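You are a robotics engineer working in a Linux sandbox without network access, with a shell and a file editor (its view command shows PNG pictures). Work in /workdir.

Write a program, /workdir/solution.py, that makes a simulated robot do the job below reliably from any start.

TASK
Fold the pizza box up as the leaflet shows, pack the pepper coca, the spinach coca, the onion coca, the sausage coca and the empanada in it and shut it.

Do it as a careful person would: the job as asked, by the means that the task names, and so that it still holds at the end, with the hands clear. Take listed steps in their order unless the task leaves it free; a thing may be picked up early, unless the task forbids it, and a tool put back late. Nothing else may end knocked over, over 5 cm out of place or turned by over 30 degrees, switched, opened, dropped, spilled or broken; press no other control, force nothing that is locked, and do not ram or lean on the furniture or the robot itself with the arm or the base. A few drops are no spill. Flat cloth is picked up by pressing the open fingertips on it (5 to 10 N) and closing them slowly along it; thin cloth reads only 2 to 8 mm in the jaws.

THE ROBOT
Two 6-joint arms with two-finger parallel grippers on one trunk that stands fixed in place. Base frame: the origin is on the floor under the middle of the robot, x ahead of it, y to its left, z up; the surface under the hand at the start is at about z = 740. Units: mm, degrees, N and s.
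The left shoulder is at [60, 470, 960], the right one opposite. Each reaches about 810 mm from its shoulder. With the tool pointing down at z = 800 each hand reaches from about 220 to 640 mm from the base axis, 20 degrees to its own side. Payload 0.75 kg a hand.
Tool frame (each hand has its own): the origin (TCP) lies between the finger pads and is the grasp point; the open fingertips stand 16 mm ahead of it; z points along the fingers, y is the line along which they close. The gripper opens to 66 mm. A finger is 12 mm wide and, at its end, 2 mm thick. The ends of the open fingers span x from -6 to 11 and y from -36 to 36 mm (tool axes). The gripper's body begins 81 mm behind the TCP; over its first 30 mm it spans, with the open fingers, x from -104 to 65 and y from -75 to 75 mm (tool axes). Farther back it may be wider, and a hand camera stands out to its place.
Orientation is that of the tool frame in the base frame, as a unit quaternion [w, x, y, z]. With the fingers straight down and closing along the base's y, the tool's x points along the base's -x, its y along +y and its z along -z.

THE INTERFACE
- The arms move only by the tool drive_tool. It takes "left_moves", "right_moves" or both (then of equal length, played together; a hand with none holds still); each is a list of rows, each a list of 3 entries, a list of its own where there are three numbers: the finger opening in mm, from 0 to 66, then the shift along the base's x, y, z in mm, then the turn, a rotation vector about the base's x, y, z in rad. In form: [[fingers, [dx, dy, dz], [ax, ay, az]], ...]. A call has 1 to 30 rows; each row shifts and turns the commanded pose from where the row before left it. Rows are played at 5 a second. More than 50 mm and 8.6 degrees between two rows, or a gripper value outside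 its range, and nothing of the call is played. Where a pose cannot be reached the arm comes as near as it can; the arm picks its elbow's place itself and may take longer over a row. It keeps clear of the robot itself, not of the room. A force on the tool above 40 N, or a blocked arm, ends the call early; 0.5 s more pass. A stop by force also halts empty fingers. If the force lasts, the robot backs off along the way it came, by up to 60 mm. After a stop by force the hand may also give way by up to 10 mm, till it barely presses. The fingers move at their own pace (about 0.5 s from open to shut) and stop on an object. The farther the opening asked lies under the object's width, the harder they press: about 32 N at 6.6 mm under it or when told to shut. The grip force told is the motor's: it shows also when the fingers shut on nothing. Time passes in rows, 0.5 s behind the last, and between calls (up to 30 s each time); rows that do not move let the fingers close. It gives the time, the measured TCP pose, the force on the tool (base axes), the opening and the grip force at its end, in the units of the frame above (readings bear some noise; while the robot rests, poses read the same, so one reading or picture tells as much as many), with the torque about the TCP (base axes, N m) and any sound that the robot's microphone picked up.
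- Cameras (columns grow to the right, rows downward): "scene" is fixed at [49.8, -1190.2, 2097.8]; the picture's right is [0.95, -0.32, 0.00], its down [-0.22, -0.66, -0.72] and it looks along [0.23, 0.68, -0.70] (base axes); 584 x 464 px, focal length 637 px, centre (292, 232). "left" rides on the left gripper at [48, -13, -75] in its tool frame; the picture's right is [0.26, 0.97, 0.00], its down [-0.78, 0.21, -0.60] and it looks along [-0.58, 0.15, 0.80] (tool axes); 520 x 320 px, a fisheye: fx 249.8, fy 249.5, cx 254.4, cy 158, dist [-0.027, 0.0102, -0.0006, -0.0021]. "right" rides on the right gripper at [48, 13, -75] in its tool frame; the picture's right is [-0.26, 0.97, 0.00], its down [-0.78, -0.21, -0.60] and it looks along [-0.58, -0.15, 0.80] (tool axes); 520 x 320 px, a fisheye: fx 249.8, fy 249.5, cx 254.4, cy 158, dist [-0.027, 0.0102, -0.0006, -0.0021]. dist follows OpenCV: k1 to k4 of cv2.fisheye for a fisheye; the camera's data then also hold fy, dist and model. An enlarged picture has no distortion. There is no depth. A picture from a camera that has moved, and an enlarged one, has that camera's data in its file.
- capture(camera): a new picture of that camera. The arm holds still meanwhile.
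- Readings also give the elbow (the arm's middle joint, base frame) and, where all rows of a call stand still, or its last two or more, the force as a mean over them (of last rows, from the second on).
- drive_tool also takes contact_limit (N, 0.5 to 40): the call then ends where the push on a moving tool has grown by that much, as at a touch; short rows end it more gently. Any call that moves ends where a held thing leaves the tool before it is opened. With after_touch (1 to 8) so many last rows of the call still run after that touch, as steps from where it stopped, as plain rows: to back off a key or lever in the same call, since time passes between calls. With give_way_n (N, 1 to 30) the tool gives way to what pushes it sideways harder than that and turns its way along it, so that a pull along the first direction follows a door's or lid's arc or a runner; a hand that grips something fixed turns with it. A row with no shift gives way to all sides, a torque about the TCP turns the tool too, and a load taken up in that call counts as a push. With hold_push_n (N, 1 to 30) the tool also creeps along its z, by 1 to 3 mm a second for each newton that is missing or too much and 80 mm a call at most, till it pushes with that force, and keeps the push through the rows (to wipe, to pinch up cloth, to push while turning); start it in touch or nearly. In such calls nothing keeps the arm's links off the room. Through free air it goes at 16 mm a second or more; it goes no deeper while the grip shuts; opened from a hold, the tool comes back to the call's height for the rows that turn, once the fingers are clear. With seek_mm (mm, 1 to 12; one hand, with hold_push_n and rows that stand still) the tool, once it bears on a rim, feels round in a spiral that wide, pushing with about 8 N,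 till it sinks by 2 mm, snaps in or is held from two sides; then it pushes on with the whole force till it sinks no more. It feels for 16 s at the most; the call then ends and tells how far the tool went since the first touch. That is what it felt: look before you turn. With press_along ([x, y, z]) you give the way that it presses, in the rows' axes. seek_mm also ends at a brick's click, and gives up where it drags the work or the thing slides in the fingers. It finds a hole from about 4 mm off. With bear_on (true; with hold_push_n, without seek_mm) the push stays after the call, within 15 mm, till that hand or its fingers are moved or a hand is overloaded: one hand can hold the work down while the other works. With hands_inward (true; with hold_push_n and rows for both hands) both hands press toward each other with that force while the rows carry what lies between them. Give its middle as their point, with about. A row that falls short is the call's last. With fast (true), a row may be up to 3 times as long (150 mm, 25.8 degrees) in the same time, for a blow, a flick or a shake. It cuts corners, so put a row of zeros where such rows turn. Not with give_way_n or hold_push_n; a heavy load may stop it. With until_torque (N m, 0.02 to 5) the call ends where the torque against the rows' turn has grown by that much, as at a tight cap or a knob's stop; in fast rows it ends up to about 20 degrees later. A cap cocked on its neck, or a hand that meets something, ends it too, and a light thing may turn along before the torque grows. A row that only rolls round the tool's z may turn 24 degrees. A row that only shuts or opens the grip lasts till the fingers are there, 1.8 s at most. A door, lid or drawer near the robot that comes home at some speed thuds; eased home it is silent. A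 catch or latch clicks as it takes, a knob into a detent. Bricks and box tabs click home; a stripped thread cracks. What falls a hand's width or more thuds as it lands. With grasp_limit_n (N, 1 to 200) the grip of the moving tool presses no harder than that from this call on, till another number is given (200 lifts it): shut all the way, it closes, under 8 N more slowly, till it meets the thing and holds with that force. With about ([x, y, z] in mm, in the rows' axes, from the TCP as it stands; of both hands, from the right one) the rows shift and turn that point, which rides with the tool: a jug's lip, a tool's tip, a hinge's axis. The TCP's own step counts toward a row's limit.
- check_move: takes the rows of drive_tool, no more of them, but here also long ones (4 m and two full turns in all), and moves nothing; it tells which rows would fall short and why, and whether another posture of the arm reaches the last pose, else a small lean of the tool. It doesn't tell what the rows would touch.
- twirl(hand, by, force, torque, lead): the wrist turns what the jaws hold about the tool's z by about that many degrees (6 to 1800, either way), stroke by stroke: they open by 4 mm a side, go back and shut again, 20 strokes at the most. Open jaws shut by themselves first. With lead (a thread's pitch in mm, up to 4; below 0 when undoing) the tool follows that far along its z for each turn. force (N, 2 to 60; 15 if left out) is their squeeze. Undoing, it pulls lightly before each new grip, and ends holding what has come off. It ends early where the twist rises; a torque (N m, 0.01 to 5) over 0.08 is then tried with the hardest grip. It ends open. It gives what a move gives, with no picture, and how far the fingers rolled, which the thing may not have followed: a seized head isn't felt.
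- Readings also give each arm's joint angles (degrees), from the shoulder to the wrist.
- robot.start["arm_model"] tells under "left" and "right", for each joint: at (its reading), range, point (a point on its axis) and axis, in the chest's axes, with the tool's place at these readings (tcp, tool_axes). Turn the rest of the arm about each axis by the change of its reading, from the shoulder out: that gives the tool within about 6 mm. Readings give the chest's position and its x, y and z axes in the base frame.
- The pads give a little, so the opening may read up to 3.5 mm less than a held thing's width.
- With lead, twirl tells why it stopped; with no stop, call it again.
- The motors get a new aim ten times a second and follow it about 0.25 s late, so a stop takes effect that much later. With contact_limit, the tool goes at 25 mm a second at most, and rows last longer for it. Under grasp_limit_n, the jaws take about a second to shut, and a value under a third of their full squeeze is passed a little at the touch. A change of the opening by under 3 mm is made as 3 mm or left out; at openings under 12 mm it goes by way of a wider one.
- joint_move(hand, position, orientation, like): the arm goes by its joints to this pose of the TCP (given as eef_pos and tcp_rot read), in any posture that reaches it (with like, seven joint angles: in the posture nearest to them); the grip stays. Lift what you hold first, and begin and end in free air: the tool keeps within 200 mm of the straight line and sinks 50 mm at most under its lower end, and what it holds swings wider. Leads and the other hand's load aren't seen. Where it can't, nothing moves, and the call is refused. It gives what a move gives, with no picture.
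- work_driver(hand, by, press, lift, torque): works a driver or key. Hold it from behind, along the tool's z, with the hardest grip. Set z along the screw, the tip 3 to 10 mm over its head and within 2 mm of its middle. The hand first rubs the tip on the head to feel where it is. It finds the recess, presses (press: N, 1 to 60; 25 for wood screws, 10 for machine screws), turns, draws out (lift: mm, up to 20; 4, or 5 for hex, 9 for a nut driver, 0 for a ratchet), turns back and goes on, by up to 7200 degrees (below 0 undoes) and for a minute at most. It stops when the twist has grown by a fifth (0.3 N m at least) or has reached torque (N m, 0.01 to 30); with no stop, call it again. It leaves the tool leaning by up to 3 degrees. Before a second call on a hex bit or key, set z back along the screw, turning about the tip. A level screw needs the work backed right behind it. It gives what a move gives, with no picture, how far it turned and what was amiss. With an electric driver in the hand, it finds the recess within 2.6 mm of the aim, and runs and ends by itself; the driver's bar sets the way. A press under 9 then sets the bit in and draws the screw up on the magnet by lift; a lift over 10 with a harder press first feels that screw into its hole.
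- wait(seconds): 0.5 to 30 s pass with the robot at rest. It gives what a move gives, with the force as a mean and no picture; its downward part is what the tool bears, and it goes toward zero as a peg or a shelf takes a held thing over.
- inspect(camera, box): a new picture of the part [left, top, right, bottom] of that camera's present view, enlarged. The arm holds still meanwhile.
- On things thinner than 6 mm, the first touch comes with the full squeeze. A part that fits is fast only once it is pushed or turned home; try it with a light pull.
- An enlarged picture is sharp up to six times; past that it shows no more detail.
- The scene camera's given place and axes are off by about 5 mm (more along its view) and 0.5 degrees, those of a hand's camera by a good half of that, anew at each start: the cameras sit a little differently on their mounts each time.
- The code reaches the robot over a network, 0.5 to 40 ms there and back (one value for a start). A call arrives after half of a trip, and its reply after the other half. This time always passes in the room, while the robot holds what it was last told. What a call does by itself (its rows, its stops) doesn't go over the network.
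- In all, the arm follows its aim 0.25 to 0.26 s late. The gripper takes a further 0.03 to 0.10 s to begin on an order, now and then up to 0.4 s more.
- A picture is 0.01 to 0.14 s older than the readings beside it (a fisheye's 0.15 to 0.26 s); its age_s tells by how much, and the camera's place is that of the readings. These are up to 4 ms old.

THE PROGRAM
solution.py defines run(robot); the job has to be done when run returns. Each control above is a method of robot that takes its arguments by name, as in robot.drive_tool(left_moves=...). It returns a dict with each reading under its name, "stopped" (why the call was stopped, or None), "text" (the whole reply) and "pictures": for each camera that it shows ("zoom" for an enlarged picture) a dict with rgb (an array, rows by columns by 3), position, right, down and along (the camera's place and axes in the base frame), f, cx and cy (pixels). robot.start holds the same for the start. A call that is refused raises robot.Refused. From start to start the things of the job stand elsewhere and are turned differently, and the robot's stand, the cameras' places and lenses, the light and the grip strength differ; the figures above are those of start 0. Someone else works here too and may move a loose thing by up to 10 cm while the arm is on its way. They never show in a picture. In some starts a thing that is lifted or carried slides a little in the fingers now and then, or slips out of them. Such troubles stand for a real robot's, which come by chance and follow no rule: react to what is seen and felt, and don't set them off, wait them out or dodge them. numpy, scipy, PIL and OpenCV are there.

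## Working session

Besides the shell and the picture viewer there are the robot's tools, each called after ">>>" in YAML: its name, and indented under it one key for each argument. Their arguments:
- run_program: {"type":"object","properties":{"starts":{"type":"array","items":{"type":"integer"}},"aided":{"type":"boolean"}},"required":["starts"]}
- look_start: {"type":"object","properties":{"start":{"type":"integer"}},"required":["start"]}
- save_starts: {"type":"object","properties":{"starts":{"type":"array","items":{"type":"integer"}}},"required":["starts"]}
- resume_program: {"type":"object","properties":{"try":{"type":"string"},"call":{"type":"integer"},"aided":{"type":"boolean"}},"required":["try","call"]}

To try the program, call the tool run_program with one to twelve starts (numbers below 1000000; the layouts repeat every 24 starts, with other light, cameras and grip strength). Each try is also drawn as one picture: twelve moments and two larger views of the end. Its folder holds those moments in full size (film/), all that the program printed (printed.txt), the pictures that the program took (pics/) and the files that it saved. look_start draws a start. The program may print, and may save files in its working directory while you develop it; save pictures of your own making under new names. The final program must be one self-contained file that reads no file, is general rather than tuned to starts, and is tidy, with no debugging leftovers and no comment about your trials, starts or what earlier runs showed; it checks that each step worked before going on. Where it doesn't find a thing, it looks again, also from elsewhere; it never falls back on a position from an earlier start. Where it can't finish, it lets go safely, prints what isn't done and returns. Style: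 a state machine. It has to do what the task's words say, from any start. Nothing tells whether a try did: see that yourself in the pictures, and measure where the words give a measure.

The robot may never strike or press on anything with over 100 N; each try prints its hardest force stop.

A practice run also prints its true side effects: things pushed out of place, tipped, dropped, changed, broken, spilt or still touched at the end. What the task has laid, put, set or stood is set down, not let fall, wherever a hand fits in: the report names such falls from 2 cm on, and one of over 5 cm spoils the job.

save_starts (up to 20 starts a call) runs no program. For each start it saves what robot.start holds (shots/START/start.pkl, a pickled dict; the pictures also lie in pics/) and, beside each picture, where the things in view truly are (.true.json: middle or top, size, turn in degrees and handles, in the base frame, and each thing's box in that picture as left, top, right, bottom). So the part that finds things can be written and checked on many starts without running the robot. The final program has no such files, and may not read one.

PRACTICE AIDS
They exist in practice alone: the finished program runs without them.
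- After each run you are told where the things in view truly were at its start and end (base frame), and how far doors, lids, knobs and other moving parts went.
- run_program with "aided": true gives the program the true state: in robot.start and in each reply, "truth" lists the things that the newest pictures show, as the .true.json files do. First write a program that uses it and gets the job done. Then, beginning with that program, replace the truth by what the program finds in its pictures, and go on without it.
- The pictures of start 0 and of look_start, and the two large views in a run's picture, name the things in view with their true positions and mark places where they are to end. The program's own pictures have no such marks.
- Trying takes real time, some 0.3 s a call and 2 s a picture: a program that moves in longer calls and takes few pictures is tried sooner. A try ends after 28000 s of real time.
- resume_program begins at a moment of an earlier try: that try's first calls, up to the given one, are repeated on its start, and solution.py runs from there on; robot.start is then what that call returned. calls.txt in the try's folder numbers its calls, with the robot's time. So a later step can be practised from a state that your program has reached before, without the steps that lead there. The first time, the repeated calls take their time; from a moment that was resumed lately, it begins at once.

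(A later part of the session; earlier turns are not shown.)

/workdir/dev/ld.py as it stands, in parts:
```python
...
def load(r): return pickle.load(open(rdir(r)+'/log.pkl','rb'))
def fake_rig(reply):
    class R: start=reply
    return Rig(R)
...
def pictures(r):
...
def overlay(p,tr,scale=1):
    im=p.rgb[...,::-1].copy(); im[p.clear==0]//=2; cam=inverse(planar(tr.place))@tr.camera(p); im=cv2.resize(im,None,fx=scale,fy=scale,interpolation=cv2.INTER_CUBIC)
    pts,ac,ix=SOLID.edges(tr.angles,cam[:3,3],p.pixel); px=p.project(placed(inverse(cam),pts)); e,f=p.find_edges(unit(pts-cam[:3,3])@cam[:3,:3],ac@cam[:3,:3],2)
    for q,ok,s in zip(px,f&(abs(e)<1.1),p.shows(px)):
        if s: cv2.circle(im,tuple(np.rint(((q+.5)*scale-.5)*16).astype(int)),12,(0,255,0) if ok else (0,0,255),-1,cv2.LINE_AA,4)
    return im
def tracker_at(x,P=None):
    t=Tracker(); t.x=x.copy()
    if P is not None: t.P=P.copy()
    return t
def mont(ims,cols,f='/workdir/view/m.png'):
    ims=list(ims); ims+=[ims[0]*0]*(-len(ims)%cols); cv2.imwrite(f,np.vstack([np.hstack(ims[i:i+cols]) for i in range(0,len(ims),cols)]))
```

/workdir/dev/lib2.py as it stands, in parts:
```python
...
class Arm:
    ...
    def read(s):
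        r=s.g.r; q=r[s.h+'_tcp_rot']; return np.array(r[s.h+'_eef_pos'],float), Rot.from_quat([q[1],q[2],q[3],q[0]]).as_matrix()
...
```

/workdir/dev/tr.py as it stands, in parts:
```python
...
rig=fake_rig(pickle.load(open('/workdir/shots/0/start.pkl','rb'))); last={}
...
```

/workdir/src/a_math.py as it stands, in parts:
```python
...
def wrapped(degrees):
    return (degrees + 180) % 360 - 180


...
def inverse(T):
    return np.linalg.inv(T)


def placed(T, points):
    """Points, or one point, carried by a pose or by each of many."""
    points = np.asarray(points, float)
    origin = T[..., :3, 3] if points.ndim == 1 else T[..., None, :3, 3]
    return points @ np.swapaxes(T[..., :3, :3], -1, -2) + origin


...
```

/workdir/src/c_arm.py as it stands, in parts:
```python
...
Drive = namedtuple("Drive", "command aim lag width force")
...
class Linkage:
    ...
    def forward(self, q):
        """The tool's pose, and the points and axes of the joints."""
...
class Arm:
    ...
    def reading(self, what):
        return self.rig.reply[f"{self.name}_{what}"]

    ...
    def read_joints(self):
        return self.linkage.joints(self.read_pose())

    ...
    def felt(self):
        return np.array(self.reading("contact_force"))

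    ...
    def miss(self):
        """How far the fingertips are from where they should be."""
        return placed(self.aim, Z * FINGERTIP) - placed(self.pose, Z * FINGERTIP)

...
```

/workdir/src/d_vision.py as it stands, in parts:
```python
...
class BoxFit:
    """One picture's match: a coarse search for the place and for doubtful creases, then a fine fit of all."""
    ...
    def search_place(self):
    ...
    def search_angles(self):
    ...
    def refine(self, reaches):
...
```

```bash
cd /workdir; cat > dev/t_tau.py <<'E'
exec(open('/workdir/dev/ld.py').read())
L,K=load(sys.argv[1]); rig=fake_rig(pickle.load(open('/workdir/shots/0/start.pkl','rb'))); h=sys.argv[2]; arm=rig.arms[h=='right']
np.set_printoptions(precision=2)
for l in L:
    if l['n'] in map(int,sys.argv[3:]):
        rig.reply=l['r']; rig.tracker.x=l['x']; q=arm.read_joints(); T,P,A=arm.linkage.forward(q); F=arm.felt; M=np.array(arm.reading('moment'))*1000
        tau=(np.cross(A,T[:3,3]-P)@F+A@M)/1000; d=Drive(*l['drive'][h]) if h in l.get('drive',{}) else None
        print(l['n'],q.round(),'F',F,'M',M.round(),'tau',tau,'' if d is None else wrapped(d.aim-q))
E
python3 dev/t_tau.py 082_start0 left 195 196 199 200 201 202 142 143 146 147 148;  python3 dev/t_tau.py 082_start14 left 121 122 123 124 125; python3 dev/tr.py 082_start14 100 126 RS,LS | cut -c1-150 | grep -v hover; python3 dev/tr.py 082_start5 108 131 RS,LS | cut -c1-150 | grep -v hover
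```

```text
142 [ -27.   56.   58.   -1.   75. -130.] F [ 5.   1.4 -3.3] M [ -10. -280.   40.] tau [ 1.92  0.73 -0.65  0.78 -1.11 -0.05] [-0.23 -0.24  0.51  1.87 -0.09  0.67]
143 [ -34.   43.   78.   -2.   67. -136.] F [ 6.2 -0.3 11.6] M [  60. -170.   30.] tau [ 1.61 -6.55 -4.65  0.62 -0.86 -0.05] [-0.28  0.42  0.93  1.79 -0.29  0.54]
146 [ -34.   42.   79.   -2.   66. -137.] F [ 5.   0.3 19.6] M [ 160. -400.   80.] tau [  1.57 -10.27  -6.15   0.7   -0.55  -0.12] [-0.43  1.25  0.8   1.72 -0.53  0.73]
147 [ -35.   43.   80.   -2.   65. -136.] F [3.7 0.4 9.2] M [   0. -290.   20.] tau [ 1.2  -5.1  -3.31  0.51 -0.55 -0.03] 
148 [ -35.   43.   80.   -2.   65. -136.] F [2.  0.9 9.6] M [ -30. -360.  -10.] tau [ 0.89 -5.05 -2.86  0.44 -0.27 -0.  ] 
195 [-43.  28. 104.   2.  42.  43.] F [-4.8  3.4  1. ] M [-120.  -70.   30.] tau [-0.28  0.36  1.94 -0.17  1.   -0.04] [ 0.1  -0.11 -0.02 -0.4  -0.5  -0.05]
196 [-38.  33.  98.   1.  43.  49.] F [-16.2  10.7  24.3] M [ 310.  860. -170.] tau [-0.86 -6.94  2.48 -0.31  4.16  0.15] [-0.23  0.94 -0.47 -0.81 -1.27 -1.12]
199 [-38.  34.  98.   2.  42.  49.] F [-14.9  10.9  25.4] M [ 420. 1060. -170.] tau [-0.38 -7.34  2.14 -0.18  4.17  0.15] [-0.23  1.15 -0.48 -0.99 -1.35 -0.99]
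200 [-38.  35.  97.   1.  42.  49.] F [-9.8  5.7 18.8] M [ 200.  720. -130.] tau [-0.79 -6.    0.53 -0.3   2.48  0.11] 
201 [-38.  35.  97.   1.  42.  49.] F [-7.6  4.8 17.1] M [ 250.  650. -130.] tau [-0.51 -5.67 -0.01 -0.16  2.03  0.12] 
202 [-42.  28. 103.   2.  42.  43.] F [ 6.  -6.  -4.3] M [ 40.   0. -20.] tau [-0.22  0.59 -2.25 -0.   -1.55  0.02] [-0.09 -0.27  0.54 -0.37 -0.56 -0.11]
121 [-35.  48.  80. -37.  61. 114.] F [ 1.8 -9.2 32.5] M [-50. 130. 630.] tau [ -1.87 -17.19  -9.71  -4.56   0.45  -0.57] 
122 [-35.  48.  80. -37.  61. 114.] F [ 1.1 -9.2 32.7] M [ 20. 160. 480.] tau [ -2.28 -17.1   -9.49  -4.47   0.69  -0.48] 
123 [-35.  48.  80. -37.  62. 114.] F [ 1.3 -8.6 33.9] M [ 90. 130. 430.] tau [ -2.05 -17.63  -9.68  -4.38   0.76  -0.45] 
124 [-35.  48.  80. -37.  61. 114.] F [-0.1 -6.8 34. ] M [ 50. 120. 470.] tau [ -1.9  -17.28  -8.97  -4.2    1.09  -0.46] 
125 [-35.  48.  80. -37.  61. 114.] F [-0.5 -7.6 34.3] M [ 40. 130. 500.] tau [ -2.29 -17.45  -9.08  -4.39   1.13  -0.49] 
100 find_table:1537 t178 box 440 -6 22 LS=10 RS=7 |l [129 57 6] miss[0 0 -2] ff[0 0 -9] F[-3 3 16] w59 G0
101 t180 box 440 -6 22 LS=10 RS=7 |l [123 54 8] miss[-1 3 0] ff[-3 0 0] F[10 -7 -2] w61 G2
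102 t185 box 438 -7 23 LS=10 RS=140 |l [37 51 37] miss[2 6 -7] ff[-2 0 -4] F[6 -5 12] w60 G1
103 t186 box 438 -7 23 LS=10 RS=141 |l [36 51 35] miss[1 6 -8] ff[-2 0 -4] F[4 -3 12] w60 G0
104 t187 box 438 -7 23 LS=10 RS=143 |l [35 51 34] miss[0 6 -10] ff[-2 0 -4] F[4 -2 12] w60 G0
105 t188 box 438 -7 23 LS=10 RS=144 |l [35 51 33] miss[0 6 -10] ff[-2 0 -4] F[3 -1 15] w60 G0
106 wait:1061 t218 box 438 -8 23 LS=10 RS=152
107 wait:1061 t249 box 437 -8 23 LS=10 RS=156
108 t251 box 437 -8 23 LS=10 RS=93 |l [78 58 48] miss[0 -1 1] ff[0 0 0] F[-5 8 1] w60 G0
109 t253 box 437 -8 23 LS=10 RS=93
110 lift_off:1319 t255 box 437 -8 23 LS=10 RS=93
118 find_table:1537 t277 box 437 -8 23 LS=10 RS=93 |r [-129 -41 5] miss[1 0 -2] ff[0 0 -9] F[-5 -6 18] w60 G0
119 t279 box 437 -8 23 LS=10 RS=93 |r [-120 -42 6] miss[-1 1 0] ff[3 0 0] F[-7 -2 3] w61 G2
120 t284 box 440 -5 24 LS=141 |r [-38 -43 31] miss[0 3 -2] ff[2 0 -4] F[-9 -4 13] w60 G0
121 t286 box 440 -5 24 LS=144 |r [-37 -43 29] miss[-1 3 -2] ff[2 0 -4] F[-10 -4 14] w60 G2
122 wait:1061 t316 box 440 -5 24 LS=147
123 wait:1061 t346 box 440 -4 24 LS=147
124 t349 box 440 -4 24 LS=88 RS=93 |r [-79 -41 43] miss[1 0 4] ff[0 0 0] F[8 5 -4] w60 G0
125 t350 box 440 -4 24 LS=88 RS=93
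126 lift_off:1319 t353 box 444 -7 25 LS=88 RS=93
108 t181 box 382 48 167 RS=9 LS=10 |l [121 -59 5] miss[1 3 1] ff[-3 0 0] F[9 -4 3] w61 G2
109 t187 box 383 47 167 RS=145 LS=10 |l [37 -59 30] miss[1 2 -2] ff[-2 0 -4] F[9 -4 17] w61 G2
110 t188 box 384 47 167 RS=147 LS=10 |l [36 -59 29] miss[1 2 -2] ff[-2 0 -4] F[8 -4 16] w61 G2
111 wait:1061 t218 box 384 46 167 RS=152 LS=10
112 wait:1061 t249 box 384 45 167 RS=152 LS=10
113 t251 box 384 45 167 RS=91 LS=10 |l [77 -57 44] miss[1 0 3] ff[0 0 0] F[-6 3 -3] w60 G0
114 t252 box 384 45 167 RS=91 LS=10
115 lift_off:1319 t255 box 386 48 167 RS=91 LS=10
122 find_table:1537 t266 box 386 48 167 RS=91 LS=10 |r [-127 57 6] miss[-1 0 -1] ff[0 0 -9] F[5 4 16] w59 G0
123 t268 box 386 48 167 RS=91 LS=10 |r [-121 55 8] miss[0 2 0] ff[3 0 0] F[-11 -8 -2] w61 G3
124 t274 box 383 48 166 RS=91 LS=140 |r [-37 53 36] miss[-1 4 -7] ff[2 0 -4] F[-6 -5 12] w60 G1
125 t274 box 383 48 166 RS=91 LS=142 |r [-36 53 35] miss[0 4 -9] ff[2 0 -4] F[-6 -4 13] w60 G1
126 t276 box 383 48 166 RS=91 LS=143 |r [-36 53 34] miss[0 4 -11] ff[2 0 -4] F[-4 -2 14] w60 G1
127 t276 box 383 48 166 RS=91 LS=145 |r [-35 53 33] miss[0 4 -11] ff[2 0 -4] F[-3 1 14] w60 G1
128 wait:1061 t307 box 383 48 166 RS=91 LS=156
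129 wait:1061 t337 box 382 48 165 RS=91 LS=160
130 t340 box 382 48 165 RS=91 LS=96 |r [-78 57 47] miss[-1 0 1] ff[0 0 0] F[4 7 1] w60 G0
131 t341 box 382 48 165 RS=91 LS=96
```

```bash
cd /workdir; python3 - <<'E'
exec(open('/workdir/dev/ld.py').read())
for r in ('082_start0','082_start14'):
    L,K=load(r); print([l['r']['stopped'] for l in L if l['r'].get('stopped')][0])
ims=[]
for r,ns in (('082_start0',(210,270)),('082_start14',(90,)),('082_start21',(93,))):
    for k,p in pictures(r):
        if k['n'] in ns:
            t=tracker_at(k['x0'],k['P0']); f=BoxFit(t,p); f.search_place(); f.refine((4,3)); f.search_angles(); f.refine((4,3,2,2)); print(r,k['n'],f.matched,f.expected,t.place,t.place_doubt,f.x[36:39],k['truth'][0])
            ims.append(overlay(p,tracker_at(f.x[:53])))
mont(ims,2)
E
```

```text
stopped in row 1 (left hand): the force on the tool passed its limit at 40 N (the readings are from after the stop); the commanded pose is now the measured one
stopped in row 2 (right hand): the held thing left the tool; the commanded pose is now the measured one
082_start0 210 28 28 [468.3 159.4 189.3] [2.8 2.9 1. ] [466.9 159.4 189.6] [ 470.  160. -170.    0.]
082_start0 270 37 38 [381.  181.6 165.2] [2.8 2.8 1. ] [378.9 182.8 165.4] [382. 183. 166.   0.]
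082_start14 90 12 64 [402.5 -29.7  29.7] [6.3 6.3 2. ] [408.5 -15.5  32.7] [441.  -6.  22.   0.]
082_start21 93 18 54 [361.2  13.5 167.8] [6.2 6.3 2. ] [354.1   5.4 166.2] [338.  22. 159.   0.]
```

View /workdir/view/m.png

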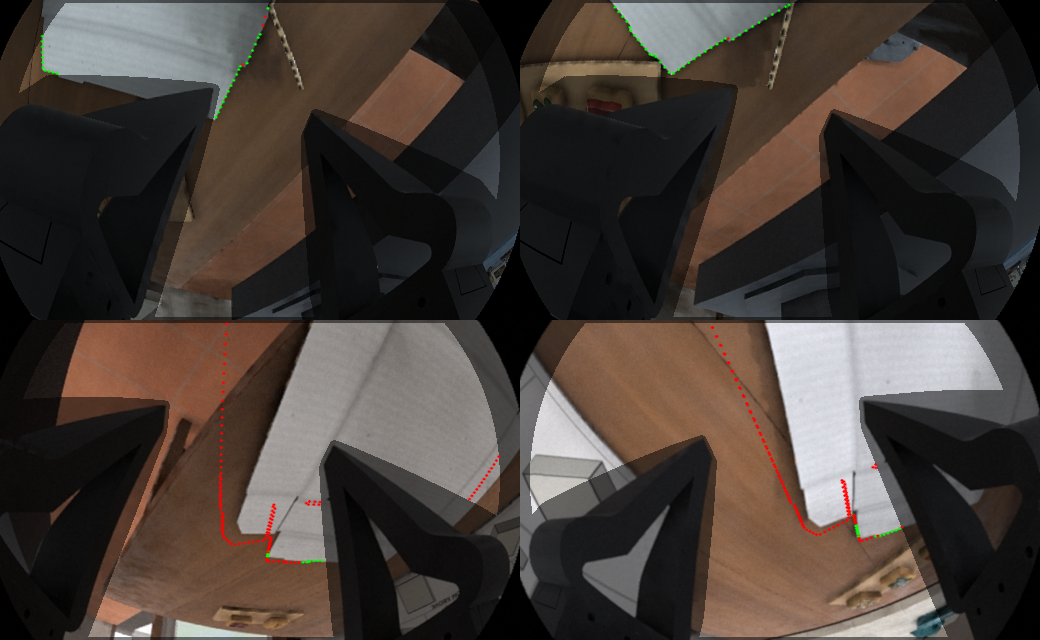

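```bash
cd /workdir; python3 dev/tr.py 082_start14 76 90 LS | cut -c1-150 | grep -v hover; python3 dev/tr.py 082_start21 79 93 LS | cut -c1-150 | grep -v hover;  python3 dev/tr.py 082_start0 29 42 RS | cut -c1-150 | grep -v hover; python3 dev/t_tau.py 082_start14 right 79 80 84 87;python3 dev/t_tau.py 082_start21 left 82 86 90
```

```text
77 t136 box 401 -31 30 LS=5 |l [-123 30 1] miss[-1 1 1] ff[0 0 -12] F[-1 -3 15] w66 G1
78 t139 box 403 -29 30 LS=5 |l [-119 32 0] miss[-3 -1 1] ff[2 0 -20] F[-4 -3 12] w60 G9
79 t140 box 403 -29 30 LS=5 |l [-119 32 0] miss[-3 -1 1] ff[2 0 -28] F[-5 -13 21] w60 G9
80 t141 box 404 -28 29 LS=8 |l [-119 33 1] miss[0 -2 1] ff[2 0 -34] F[-7 -16 25] w56 G9
81 t143 box 407 -27 28 LS=12 |l [-117 36 3] miss[-1 -3 2] ff[2 0 -34] F[-8 -7 26] w51 G12
82 t144 box 410 -27 26 LS=14 |l [-115 38 4] miss[-2 -3 3] ff[2 0 -34] F[-10 -16 26] w49 G21
83 t145 box 413 -26 25 LS=17 |l [-111 40 6] miss[-2 -4 3] ff[2 0 -33] F[-9 -9 27] w48 G27
84 t146 box 416 -26 23 LS=20 |l [-107 42 8] miss[-2 -4 4] ff[2 0 -30] F[-10 -14 25] w48 G27
85 t146 box 421 -24 22 LS=24 |l [-100 44 10] miss[-5 -6 4] ff[2 0 -26] F[-9 -3 24] w48 G27
86 t147 box 428 -20 20 LS=27 |l [-91 47 11] miss[-6 -7 4] ff[2 0 -28] F[-10 -1 27] w48 G27
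87 t148 box 445 -1 22 LS=33 |l [-67 53 14] miss[-20 -9 4] ff[2 0 -27] F[-9 8 32] w46 G22
88 t150 box 441 -6 22 LS=10 |l [-80 45 20] miss[-8 -2 -1] ff[0 0 -4] F[0 0 3] w46 G0
89 t152 box 441 -6 22 LS=10 |l [-126 31 72] miss[0 0 0] ff[0 0 0] F[2 11 0] w66 G0
80 t121 box 364 19 168 LS=2 |r [-123 30 1] miss[0 1 1] ff[0 0 -12] F[6 6 15] w65 G0
81 t124 box 363 18 168 LS=3 |r [-122 31 1] miss[0 -1 -1] ff[2 0 -20] F[-9 -9 15] w60 G9
82 t124 box 363 18 168 LS=3 |r [-122 32 1] miss[0 -1 -1] ff[2 0 -28] F[-11 -15 22] w60 G9
83 t126 box 362 18 168 LS=7 |r [-121 33 3] miss[0 -1 0] ff[2 0 -30] F[-12 -13 24] w58 G8
84 t127 box 360 17 167 LS=10 |r [-120 34 5] miss[-2 -1 0] ff[2 0 -31] F[-12 -15 24] w57 G21
85 t128 box 357 17 166 LS=14 |r [-116 37 6] miss[-3 -3 1] ff[2 0 -31] F[-13 -14 24] w56 G20
86 t128 box 355 18 165 LS=17 |r [-113 40 8] miss[-3 -3 1] ff[2 0 -32] F[-12 -12 24] w56 G19
87 t130 box 351 19 164 LS=19 |r [-109 43 10] miss[-2 -4 2] ff[2 0 -29] F[-12 -10 24] w53 G17
88 t131 box 347 20 162 LS=22 |r [-106 46 11] miss[-2 -5 2] ff[2 0 -27] F[-12 -8 22] w48 G13
89 t132 box 343 21 161 LS=27 |r [-99 49 14] miss[-4 -5 2] ff[2 0 -28] F[-13 -11 26] w48 G22
90 t133 box 339 22 159 LS=33 |r [-93 52 17] miss[-3 -6 1] ff[2 0 -24] F[-11 -10 22] w46 G20
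91 t135 box 338 22 159 LS=10 |r [-93 47 21] miss[-3 -1 -2] ff[0 0 -4] F[2 5 1] w47 G0
92 t137 box 338 22 159 LS=10 |r [-126 30 71] miss[0 0 0] ff[0 0 0] F[8 11 0] w66 G0
30 t58 box 442 134 179 RS=0 |l [124 -2 3] miss[0 1 -1] ff[0 0 -12] F[2 -5 19] w66 G0
31 t60 box 439 134 179 RS=-0 |l [126 -2 3] miss[-4 0 0] ff[-2 0 -20] F[6 -2 28] w59 G8
32 t61 box 439 134 179 RS=-0 |l [126 -2 3] miss[-4 0 0] ff[-2 0 -22] F[5 -2 28] w58 G8
33 t62 box 439 134 179 RS=3 |l [128 -2 4] miss[-2 0 0] ff[-2 0 -24] F[7 -4 25] w55 G9
34 t64 box 440 134 179 RS=8 |l [129 -2 6] miss[-1 0 0] ff[-2 0 -28] F[8 -3 27] w51 G19
35 t65 box 440 134 179 RS=12 |l [129 -1 8] miss[-1 0 1] ff[-2 0 -31] F[10 -3 32] w49 G24
36 t66 box 440 134 179 RS=15 |l [129 -2 10] miss[-1 1 0] ff[-2 0 -29] F[13 -2 32] w47 G30
37 t67 box 440 134 179 RS=19 |l [129 -1 12] miss[0 0 0] ff[-2 0 -21] F[11 -1 26] w47 G30
38 t68 box 440 134 179 RS=23 |l [128 -1 13] miss[0 0 1] ff[-2 0 -21] F[11 -1 25] w47 G30
39 t69 box 440 134 179 RS=28 |l [127 -1 15] miss[0 1 1] ff[-2 0 -20] F[12 -2 28] w47 G30
40 t70 box 440 134 179 RS=34 |l [125 -1 18] miss[0 0 1] ff[-2 0 -17] F[11 0 27] w47 G30
41 t71 box 441 138 -179 RS=10 |l [123 -3 17] miss[2 2 1] ff[0 0 -4] F[5 -3 9] w47 G0
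42 t73 box 452 152 -172 RS=10 |l [122 -1 70] miss[0 0 0] ff[0 0 0] F[-5 6 -3] w66 G0
79 [ 21. -17. 122.   1.  76.  19.] F [ 3.3  1.9 -1.4] M [  0. -80.  30.] tau [ 0.16  0.39 -0.71  0.07 -0.83 -0.03] 
80 [ 21. -17. 122.   1.  76.  19.] F [ 3.3  1.  -1.6] M [-10. -70.   0.] tau [-0.08  0.44 -0.55 -0.09 -0.75 -0.  ] 
84 [ 21. -17. 122.   1.  77.  19.] F [ 2.2  1.3 -0.6] M [ 10. -60.  10.] tau [ 0.1   0.16 -0.58  0.07 -0.57 -0.01] 
87 [ 21. -17. 122.   1.  77.  19.] F [ 1.5  0.6 -0.5] M [-10. -90. -10.] tau [-0.01  0.09 -0.38 -0.04 -0.41  0.01] 
82 [ -62.   26.  100.    5.   58. -154.] F [ 1.4 -0.1  0. ] M [-40.  30. -10.] tau [ 0.47 -0.12 -0.3   0.18 -0.16  0.01] 
86 [ -62.   26.  100.    5.   59. -154.] F [ 0.5 -1.8  0.1] M [10. 10. 10.] tau [-0.18 -0.27 -0.69 -0.06 -0.35 -0.01] 
90 [ -62.   26.  100.    5.   58. -154.] F [ 0.7 -1.2 -1.3] M [10. 20.  0.] tau [ 0.01  0.37 -0.2  -0.   -0.28  0.  ] 
```

```bash
cd /workdir; python3 dev/t_tau.py 082_start5 right 176 177 182 183; python3 dev/t_tau.py 082_start21 right 182 183;  python3 - <<'E'
exec(open('/workdir/dev/ld.py').read())
rig=fake_rig(pickle.load(open('/workdir/shots/0/start.pkl','rb')))
for r in ('082_start0','082_start14','082_start21','082_start5'):
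    L,K=load(r)
    for l in L:
        if l['where'].startswith('touch_down:1310'):
            rig.reply=l['r']; rig.tracker.x=l['x']
            for h in l['drive']:
                a=rig.arms[h=='right']; a.drive=Drive(*l['drive'][h]); T=inverse(rig.box)@a.pose; q=a.read_joints()
                print(r[-2:],l['n'],h[0],placed(T,[7,0,16]).round(),T[:3,2],q[[1,2,3,4]].round(),a.felt.round(),a.miss().round(),'STOP' if l['r']['stopped'] else '')
E
```

```text
176 [  28.   44.   93.   30.   83. -153.] F [-3.7 -2.3  2.7] M [-30. 100. 100.] tau [ 0.44 -0.06  1.38 -0.23  1.13 -0.03] [0. 0. 0. 0. 0. 0.]
177 [  28.   46.   92.   26.   81. -154.] F [1.2 1.4 2.6] M [ -30. -150.  -20.] tau [ 0.07 -1.37 -0.98  0.33 -0.06  0.02] [ 0.31  0.5  -0.92 -0.86  2.46  1.3 ]
182 [  28.   44.   93.   30.   82. -152.] F [-3.5 -2.   2.8] M [-70. 120.  90.] tau [ 0.45 -0.1   1.31 -0.19  1.12  0.01] [0. 0. 0. 0. 0. 0.]
183 [  28.   47.   91.   26.   81. -154.] F [3.3 2.7 0.9] M [-90.  70.  90.] tau [ 0.02 -1.05 -1.49  0.37 -0.41  0.01] [ 0.25 -0.24  0.61  0.06 -0.56  0.27]
182 [  21.   31.  126.   70.   56. -153.] F [-2.6 -1.7  3.3] M [ 50. 130. 120.] tau [ 0.39 -0.38  0.99 -0.36  0.85  0.  ] [0. 0. 0. 0. 0. 0.]
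183 [  24.   33.  125.   67.   52. -153.] F [ 0.7 -0.1  3.1] M [-30.  40.  50.] tau [-0.15 -1.05 -0.52  0.18  0.32  0.  ] [-1.76 -1.63  0.85 -0.72  2.24  0.42]
t0 108 l [  -0. -116.    3.] [-0.1  0.1 -1. ] [ 25. 120.  -0.  28.] [-4.  3. 26.] [ 0. -1. -0.] 
t0 123 r [ -0. 114.   4.] [-0.2 -0.3 -0.9] [60. 51. 14. 49.] [ 8. 11. 25.] [ 0. -1. -1.] 
t0 137 r [ -1. 115.   5.] [-0.3 -0.5 -0.8] [56. 64. 33. 31.] [ 3.  6. 28.] [-0. -1. -1.] 
t0 154 r [ -1. 116.   4.] [-0.3 -0.5 -0.8] [56. 64. 34. 31.] [ 5.  8. 26.] [-1.  0. -1.] 
t0 172 r [ -1. 116.   4.] [-0.3 -0.5 -0.8] [58. 60. 29. 31.] [ 6.  8. 25.] [-1.  1. -1.] 
t0 189 r [ -0. 115.   5.] [-0.4 -0.6 -0.7] [58. 68. 64. 19.] [ 0.  0. 29.] [-0. -0. -2.] 
t0 207 r [ -0. 170.   3.] [-0.3 -0.2 -0.9] [58. 56. -3. 42.] [ 5.  6. 23.] [-0. -0. -0.] 
t0 220 r [ -1. 169.   3.] [-0.3 -0.2 -0.9] [59. 55. -3. 43.] [ 8. 10. 22.] [-1. -2. -0.] 
t0 232 r [  2. 171.   3.] [-0.3 -0.2 -0.9] [58. 57. -3. 42.] [ 3.  3. 24.] [ 2.  1. -0.] 
t0 244 r [ -0. 168.   3.] [-0.3 -0.2 -0.9] [58. 55. -3. 43.] [10. 10. 23.] [-0. -2.  0.] 
t0 268 r [ -3. 169.   3.] [ 0.1  0.  -1. ] [59. 51.  7. 70.] [-4. -4. 27.] [-3. -0. -0.] 
t0 287 r [  2. 170.   3.] [ 0.1  0.  -1. ] [58. 53.  8. 69.] [ 3.  7. 26.] [ 2. -1. -0.] 
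14 28 l [ 56. 231.   5.] [ 0.1  0.  -1. ] [44. 83.  5. 50.] [-7.  5. 15.] [-1. -1. -2.] 
14 28 r [ -57. -121.    3.] [ 0.1 -0.  -1. ] [37. 97. -3. 40.] [ 0.  0. 10.] [2. 1. 0.] 
14 95 r [  -1. -115.    3.] [-0.   0.1 -1. ] [55. 59.  8. 67.] [ 8. 10. 26.] [1. 0. 0.] 
14 113 l [  1. 116.   5.] [-0.5 -0.2 -0.9] [ 48.  80. -38.  62.] [  3. -13.  34.] [ 0. -1. -2.] 
14 140 l [ -2. 172.   3.] [ 0.1  0.  -1. ] [ 33. 105.   7.  38.] [ 2. -1. 26.] [ 2. -2. -0.] 
14 153 l [ -0. 172.   3.] [ 0.1  0.1 -1. ] [ 34. 102.   8.  43.] [ 5. -4. 30.] [ 0. -2. -0.] 
14 165 r [  -1. -129.    4.] [ 0.1  0.  -1. ] [37. 97. -6. 42.] [ 3.  2. 22.] [ 1. -1. -1.] 
14 180 r [  -0. -160.    4.] [ 0.1  0.1 -1. ] [ 33. 105.   6.  35.] [ 2.  4. 25.] [ 0. -0. -1.] 
21 100 l [  55. -119.    4.] [ 0.1  0.1 -1. ] [ 35. 101. -11.  50.] [-1. -0. 17.] [-0.  1. -1.] 
21 100 r [-55. 230.   4.] [ 0.1 -0.  -1. ] [ 26. 119.  15.  38.] [-1.  0. 19.] [ 0. -0. -1.] 
21 110 r [-54.  50.   5.] [ 0.3 -0.5 -0.8] [48. 79. 46. 42.] [ 3. 10. 29.] [ 1. -0. -1.] 
21 125 l [  -2. -117.    4.] [ 0.2  0.3 -1. ] [ 43.  86. -24.  58.] [ 3. -9. 29.] [-2. -1. -0.] 
21 143 r [ -1. 172.   4.] [ 0.1  0.  -1. ] [ 34. 101.  12.  46.] [ 1.  4. 25.] [-0.  3. -1.] 
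21 158 r [ -1. 171.   4.] [ 0.1  0.  -1. ] [ 35. 100.  12.  47.] [-2.  3. 27.] [-1.  1. -1.] 
21 183 r [ -0. 234.   6.] [ 0.6 -0.3 -0.7] [ 33. 125.  67.  52.] [ 1. -0.  3.] [ 1. -7. 12.] STOP
21 189 r [ -1. 234.   6.] [ 0.6 -0.3 -0.7] [ 33. 125.  67.  52.] [-1. -0.  6.] [-3. -2. -5.] STOP
21 195 r [  1. 234.   6.] [ 0.6 -0.3 -0.7] [ 33. 125.  68.  52.] [-0. -0.  4.] [-0. -1. -2.] STOP
21 201 r [ -2. 233.   6.] [ 0.6 -0.3 -0.7] [ 33. 124.  67.  52.] [ 0. -0.  4.] [-1. -1. -3.] STOP
21 207 r [ -1. 232.   6.] [ 0.6 -0.3 -0.7] [ 33. 125.  67.  52.] [-0. -0.  4.] [-1. -3. -2.] STOP
21 213 r [ -2. 233.   6.] [ 0.6 -0.3 -0.7] [ 33. 125.  67.  52.] [-0. -0.  5.] [-2.  1. -2.] STOP
t5 91 l [  54. -119.    4.] [ 0.1 -0.  -1. ] [ 31. 110.  -7.  48.] [-1.  1. 21.] [-1.  1. -1.] 
t5 91 r [ -1. 229.   4.] [ 0.1  0.  -1. ] [39. 92.  6. 54.] [ 3.  2. 16.] [-1. -1. -1.] 
t5 103 r [-54.  50.   5.] [ 0.3 -0.5 -0.8] [53. 69. 38. 49.] [ 5. 14. 30.] [ 1. -1. -2.] 
t5 118 l [  -0. -114.    5.] [ 0.1  0.1 -1. ] [41. 88. -8. 54.] [ 1. -5. 32.] [ 0.  1. -1.] 
t5 135 r [  0. 170.   4.] [ 0.1  0.  -1. ] [39. 92.  8. 52.] [-1.  2. 30.] [ 0.  0. -1.] 
t5 150 r [ -1. 171.   4.] [ 0.1  0.  -1. ] [39. 93.  8. 52.] [-2.  1. 27.] [-1.  1. -1.] 
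t5 163 r [  0. 170.   4.] [ 0.1  0.  -1. ] [39. 93.  8. 52.] [-4. -1. 28.] [ 0.  0. -1.] 
t5 177 r [ -7. 283.   6.] [ 0.7  0.  -0.7] [46. 92. 26. 81.] [1. 1. 3.] [-4. -3.  3.] STOP
t5 183 r [-12. 282.   6.] [ 0.7  0.  -0.7] [47. 91. 26. 81.] [3. 3. 1.] [-2.  1. -1.] STOP
t5 189 r [ -8. 282.   6.] [ 0.7  0.  -0.7] [46. 92. 26. 81.] [1. 0. 3.] [-1. -0. -1.] STOP
t5 195 r [ -9. 283.   6.] [ 0.7  0.  -0.7] [46. 92. 26. 80.] [ 1. -0.  2.] [-1.  1. -3.] STOP
t5 201 r [ -8. 283.   6.] [ 0.7  0.  -0.7] [46. 92. 26. 80.] [2. 0. 3.] [-0.  1. -3.] STOP
t5 207 r [ -8. 282.   6.] [ 0.7  0.1 -0.7] [46. 92. 26. 80.] [1. 1. 4.] [-0. -0. -2.] STOP
```

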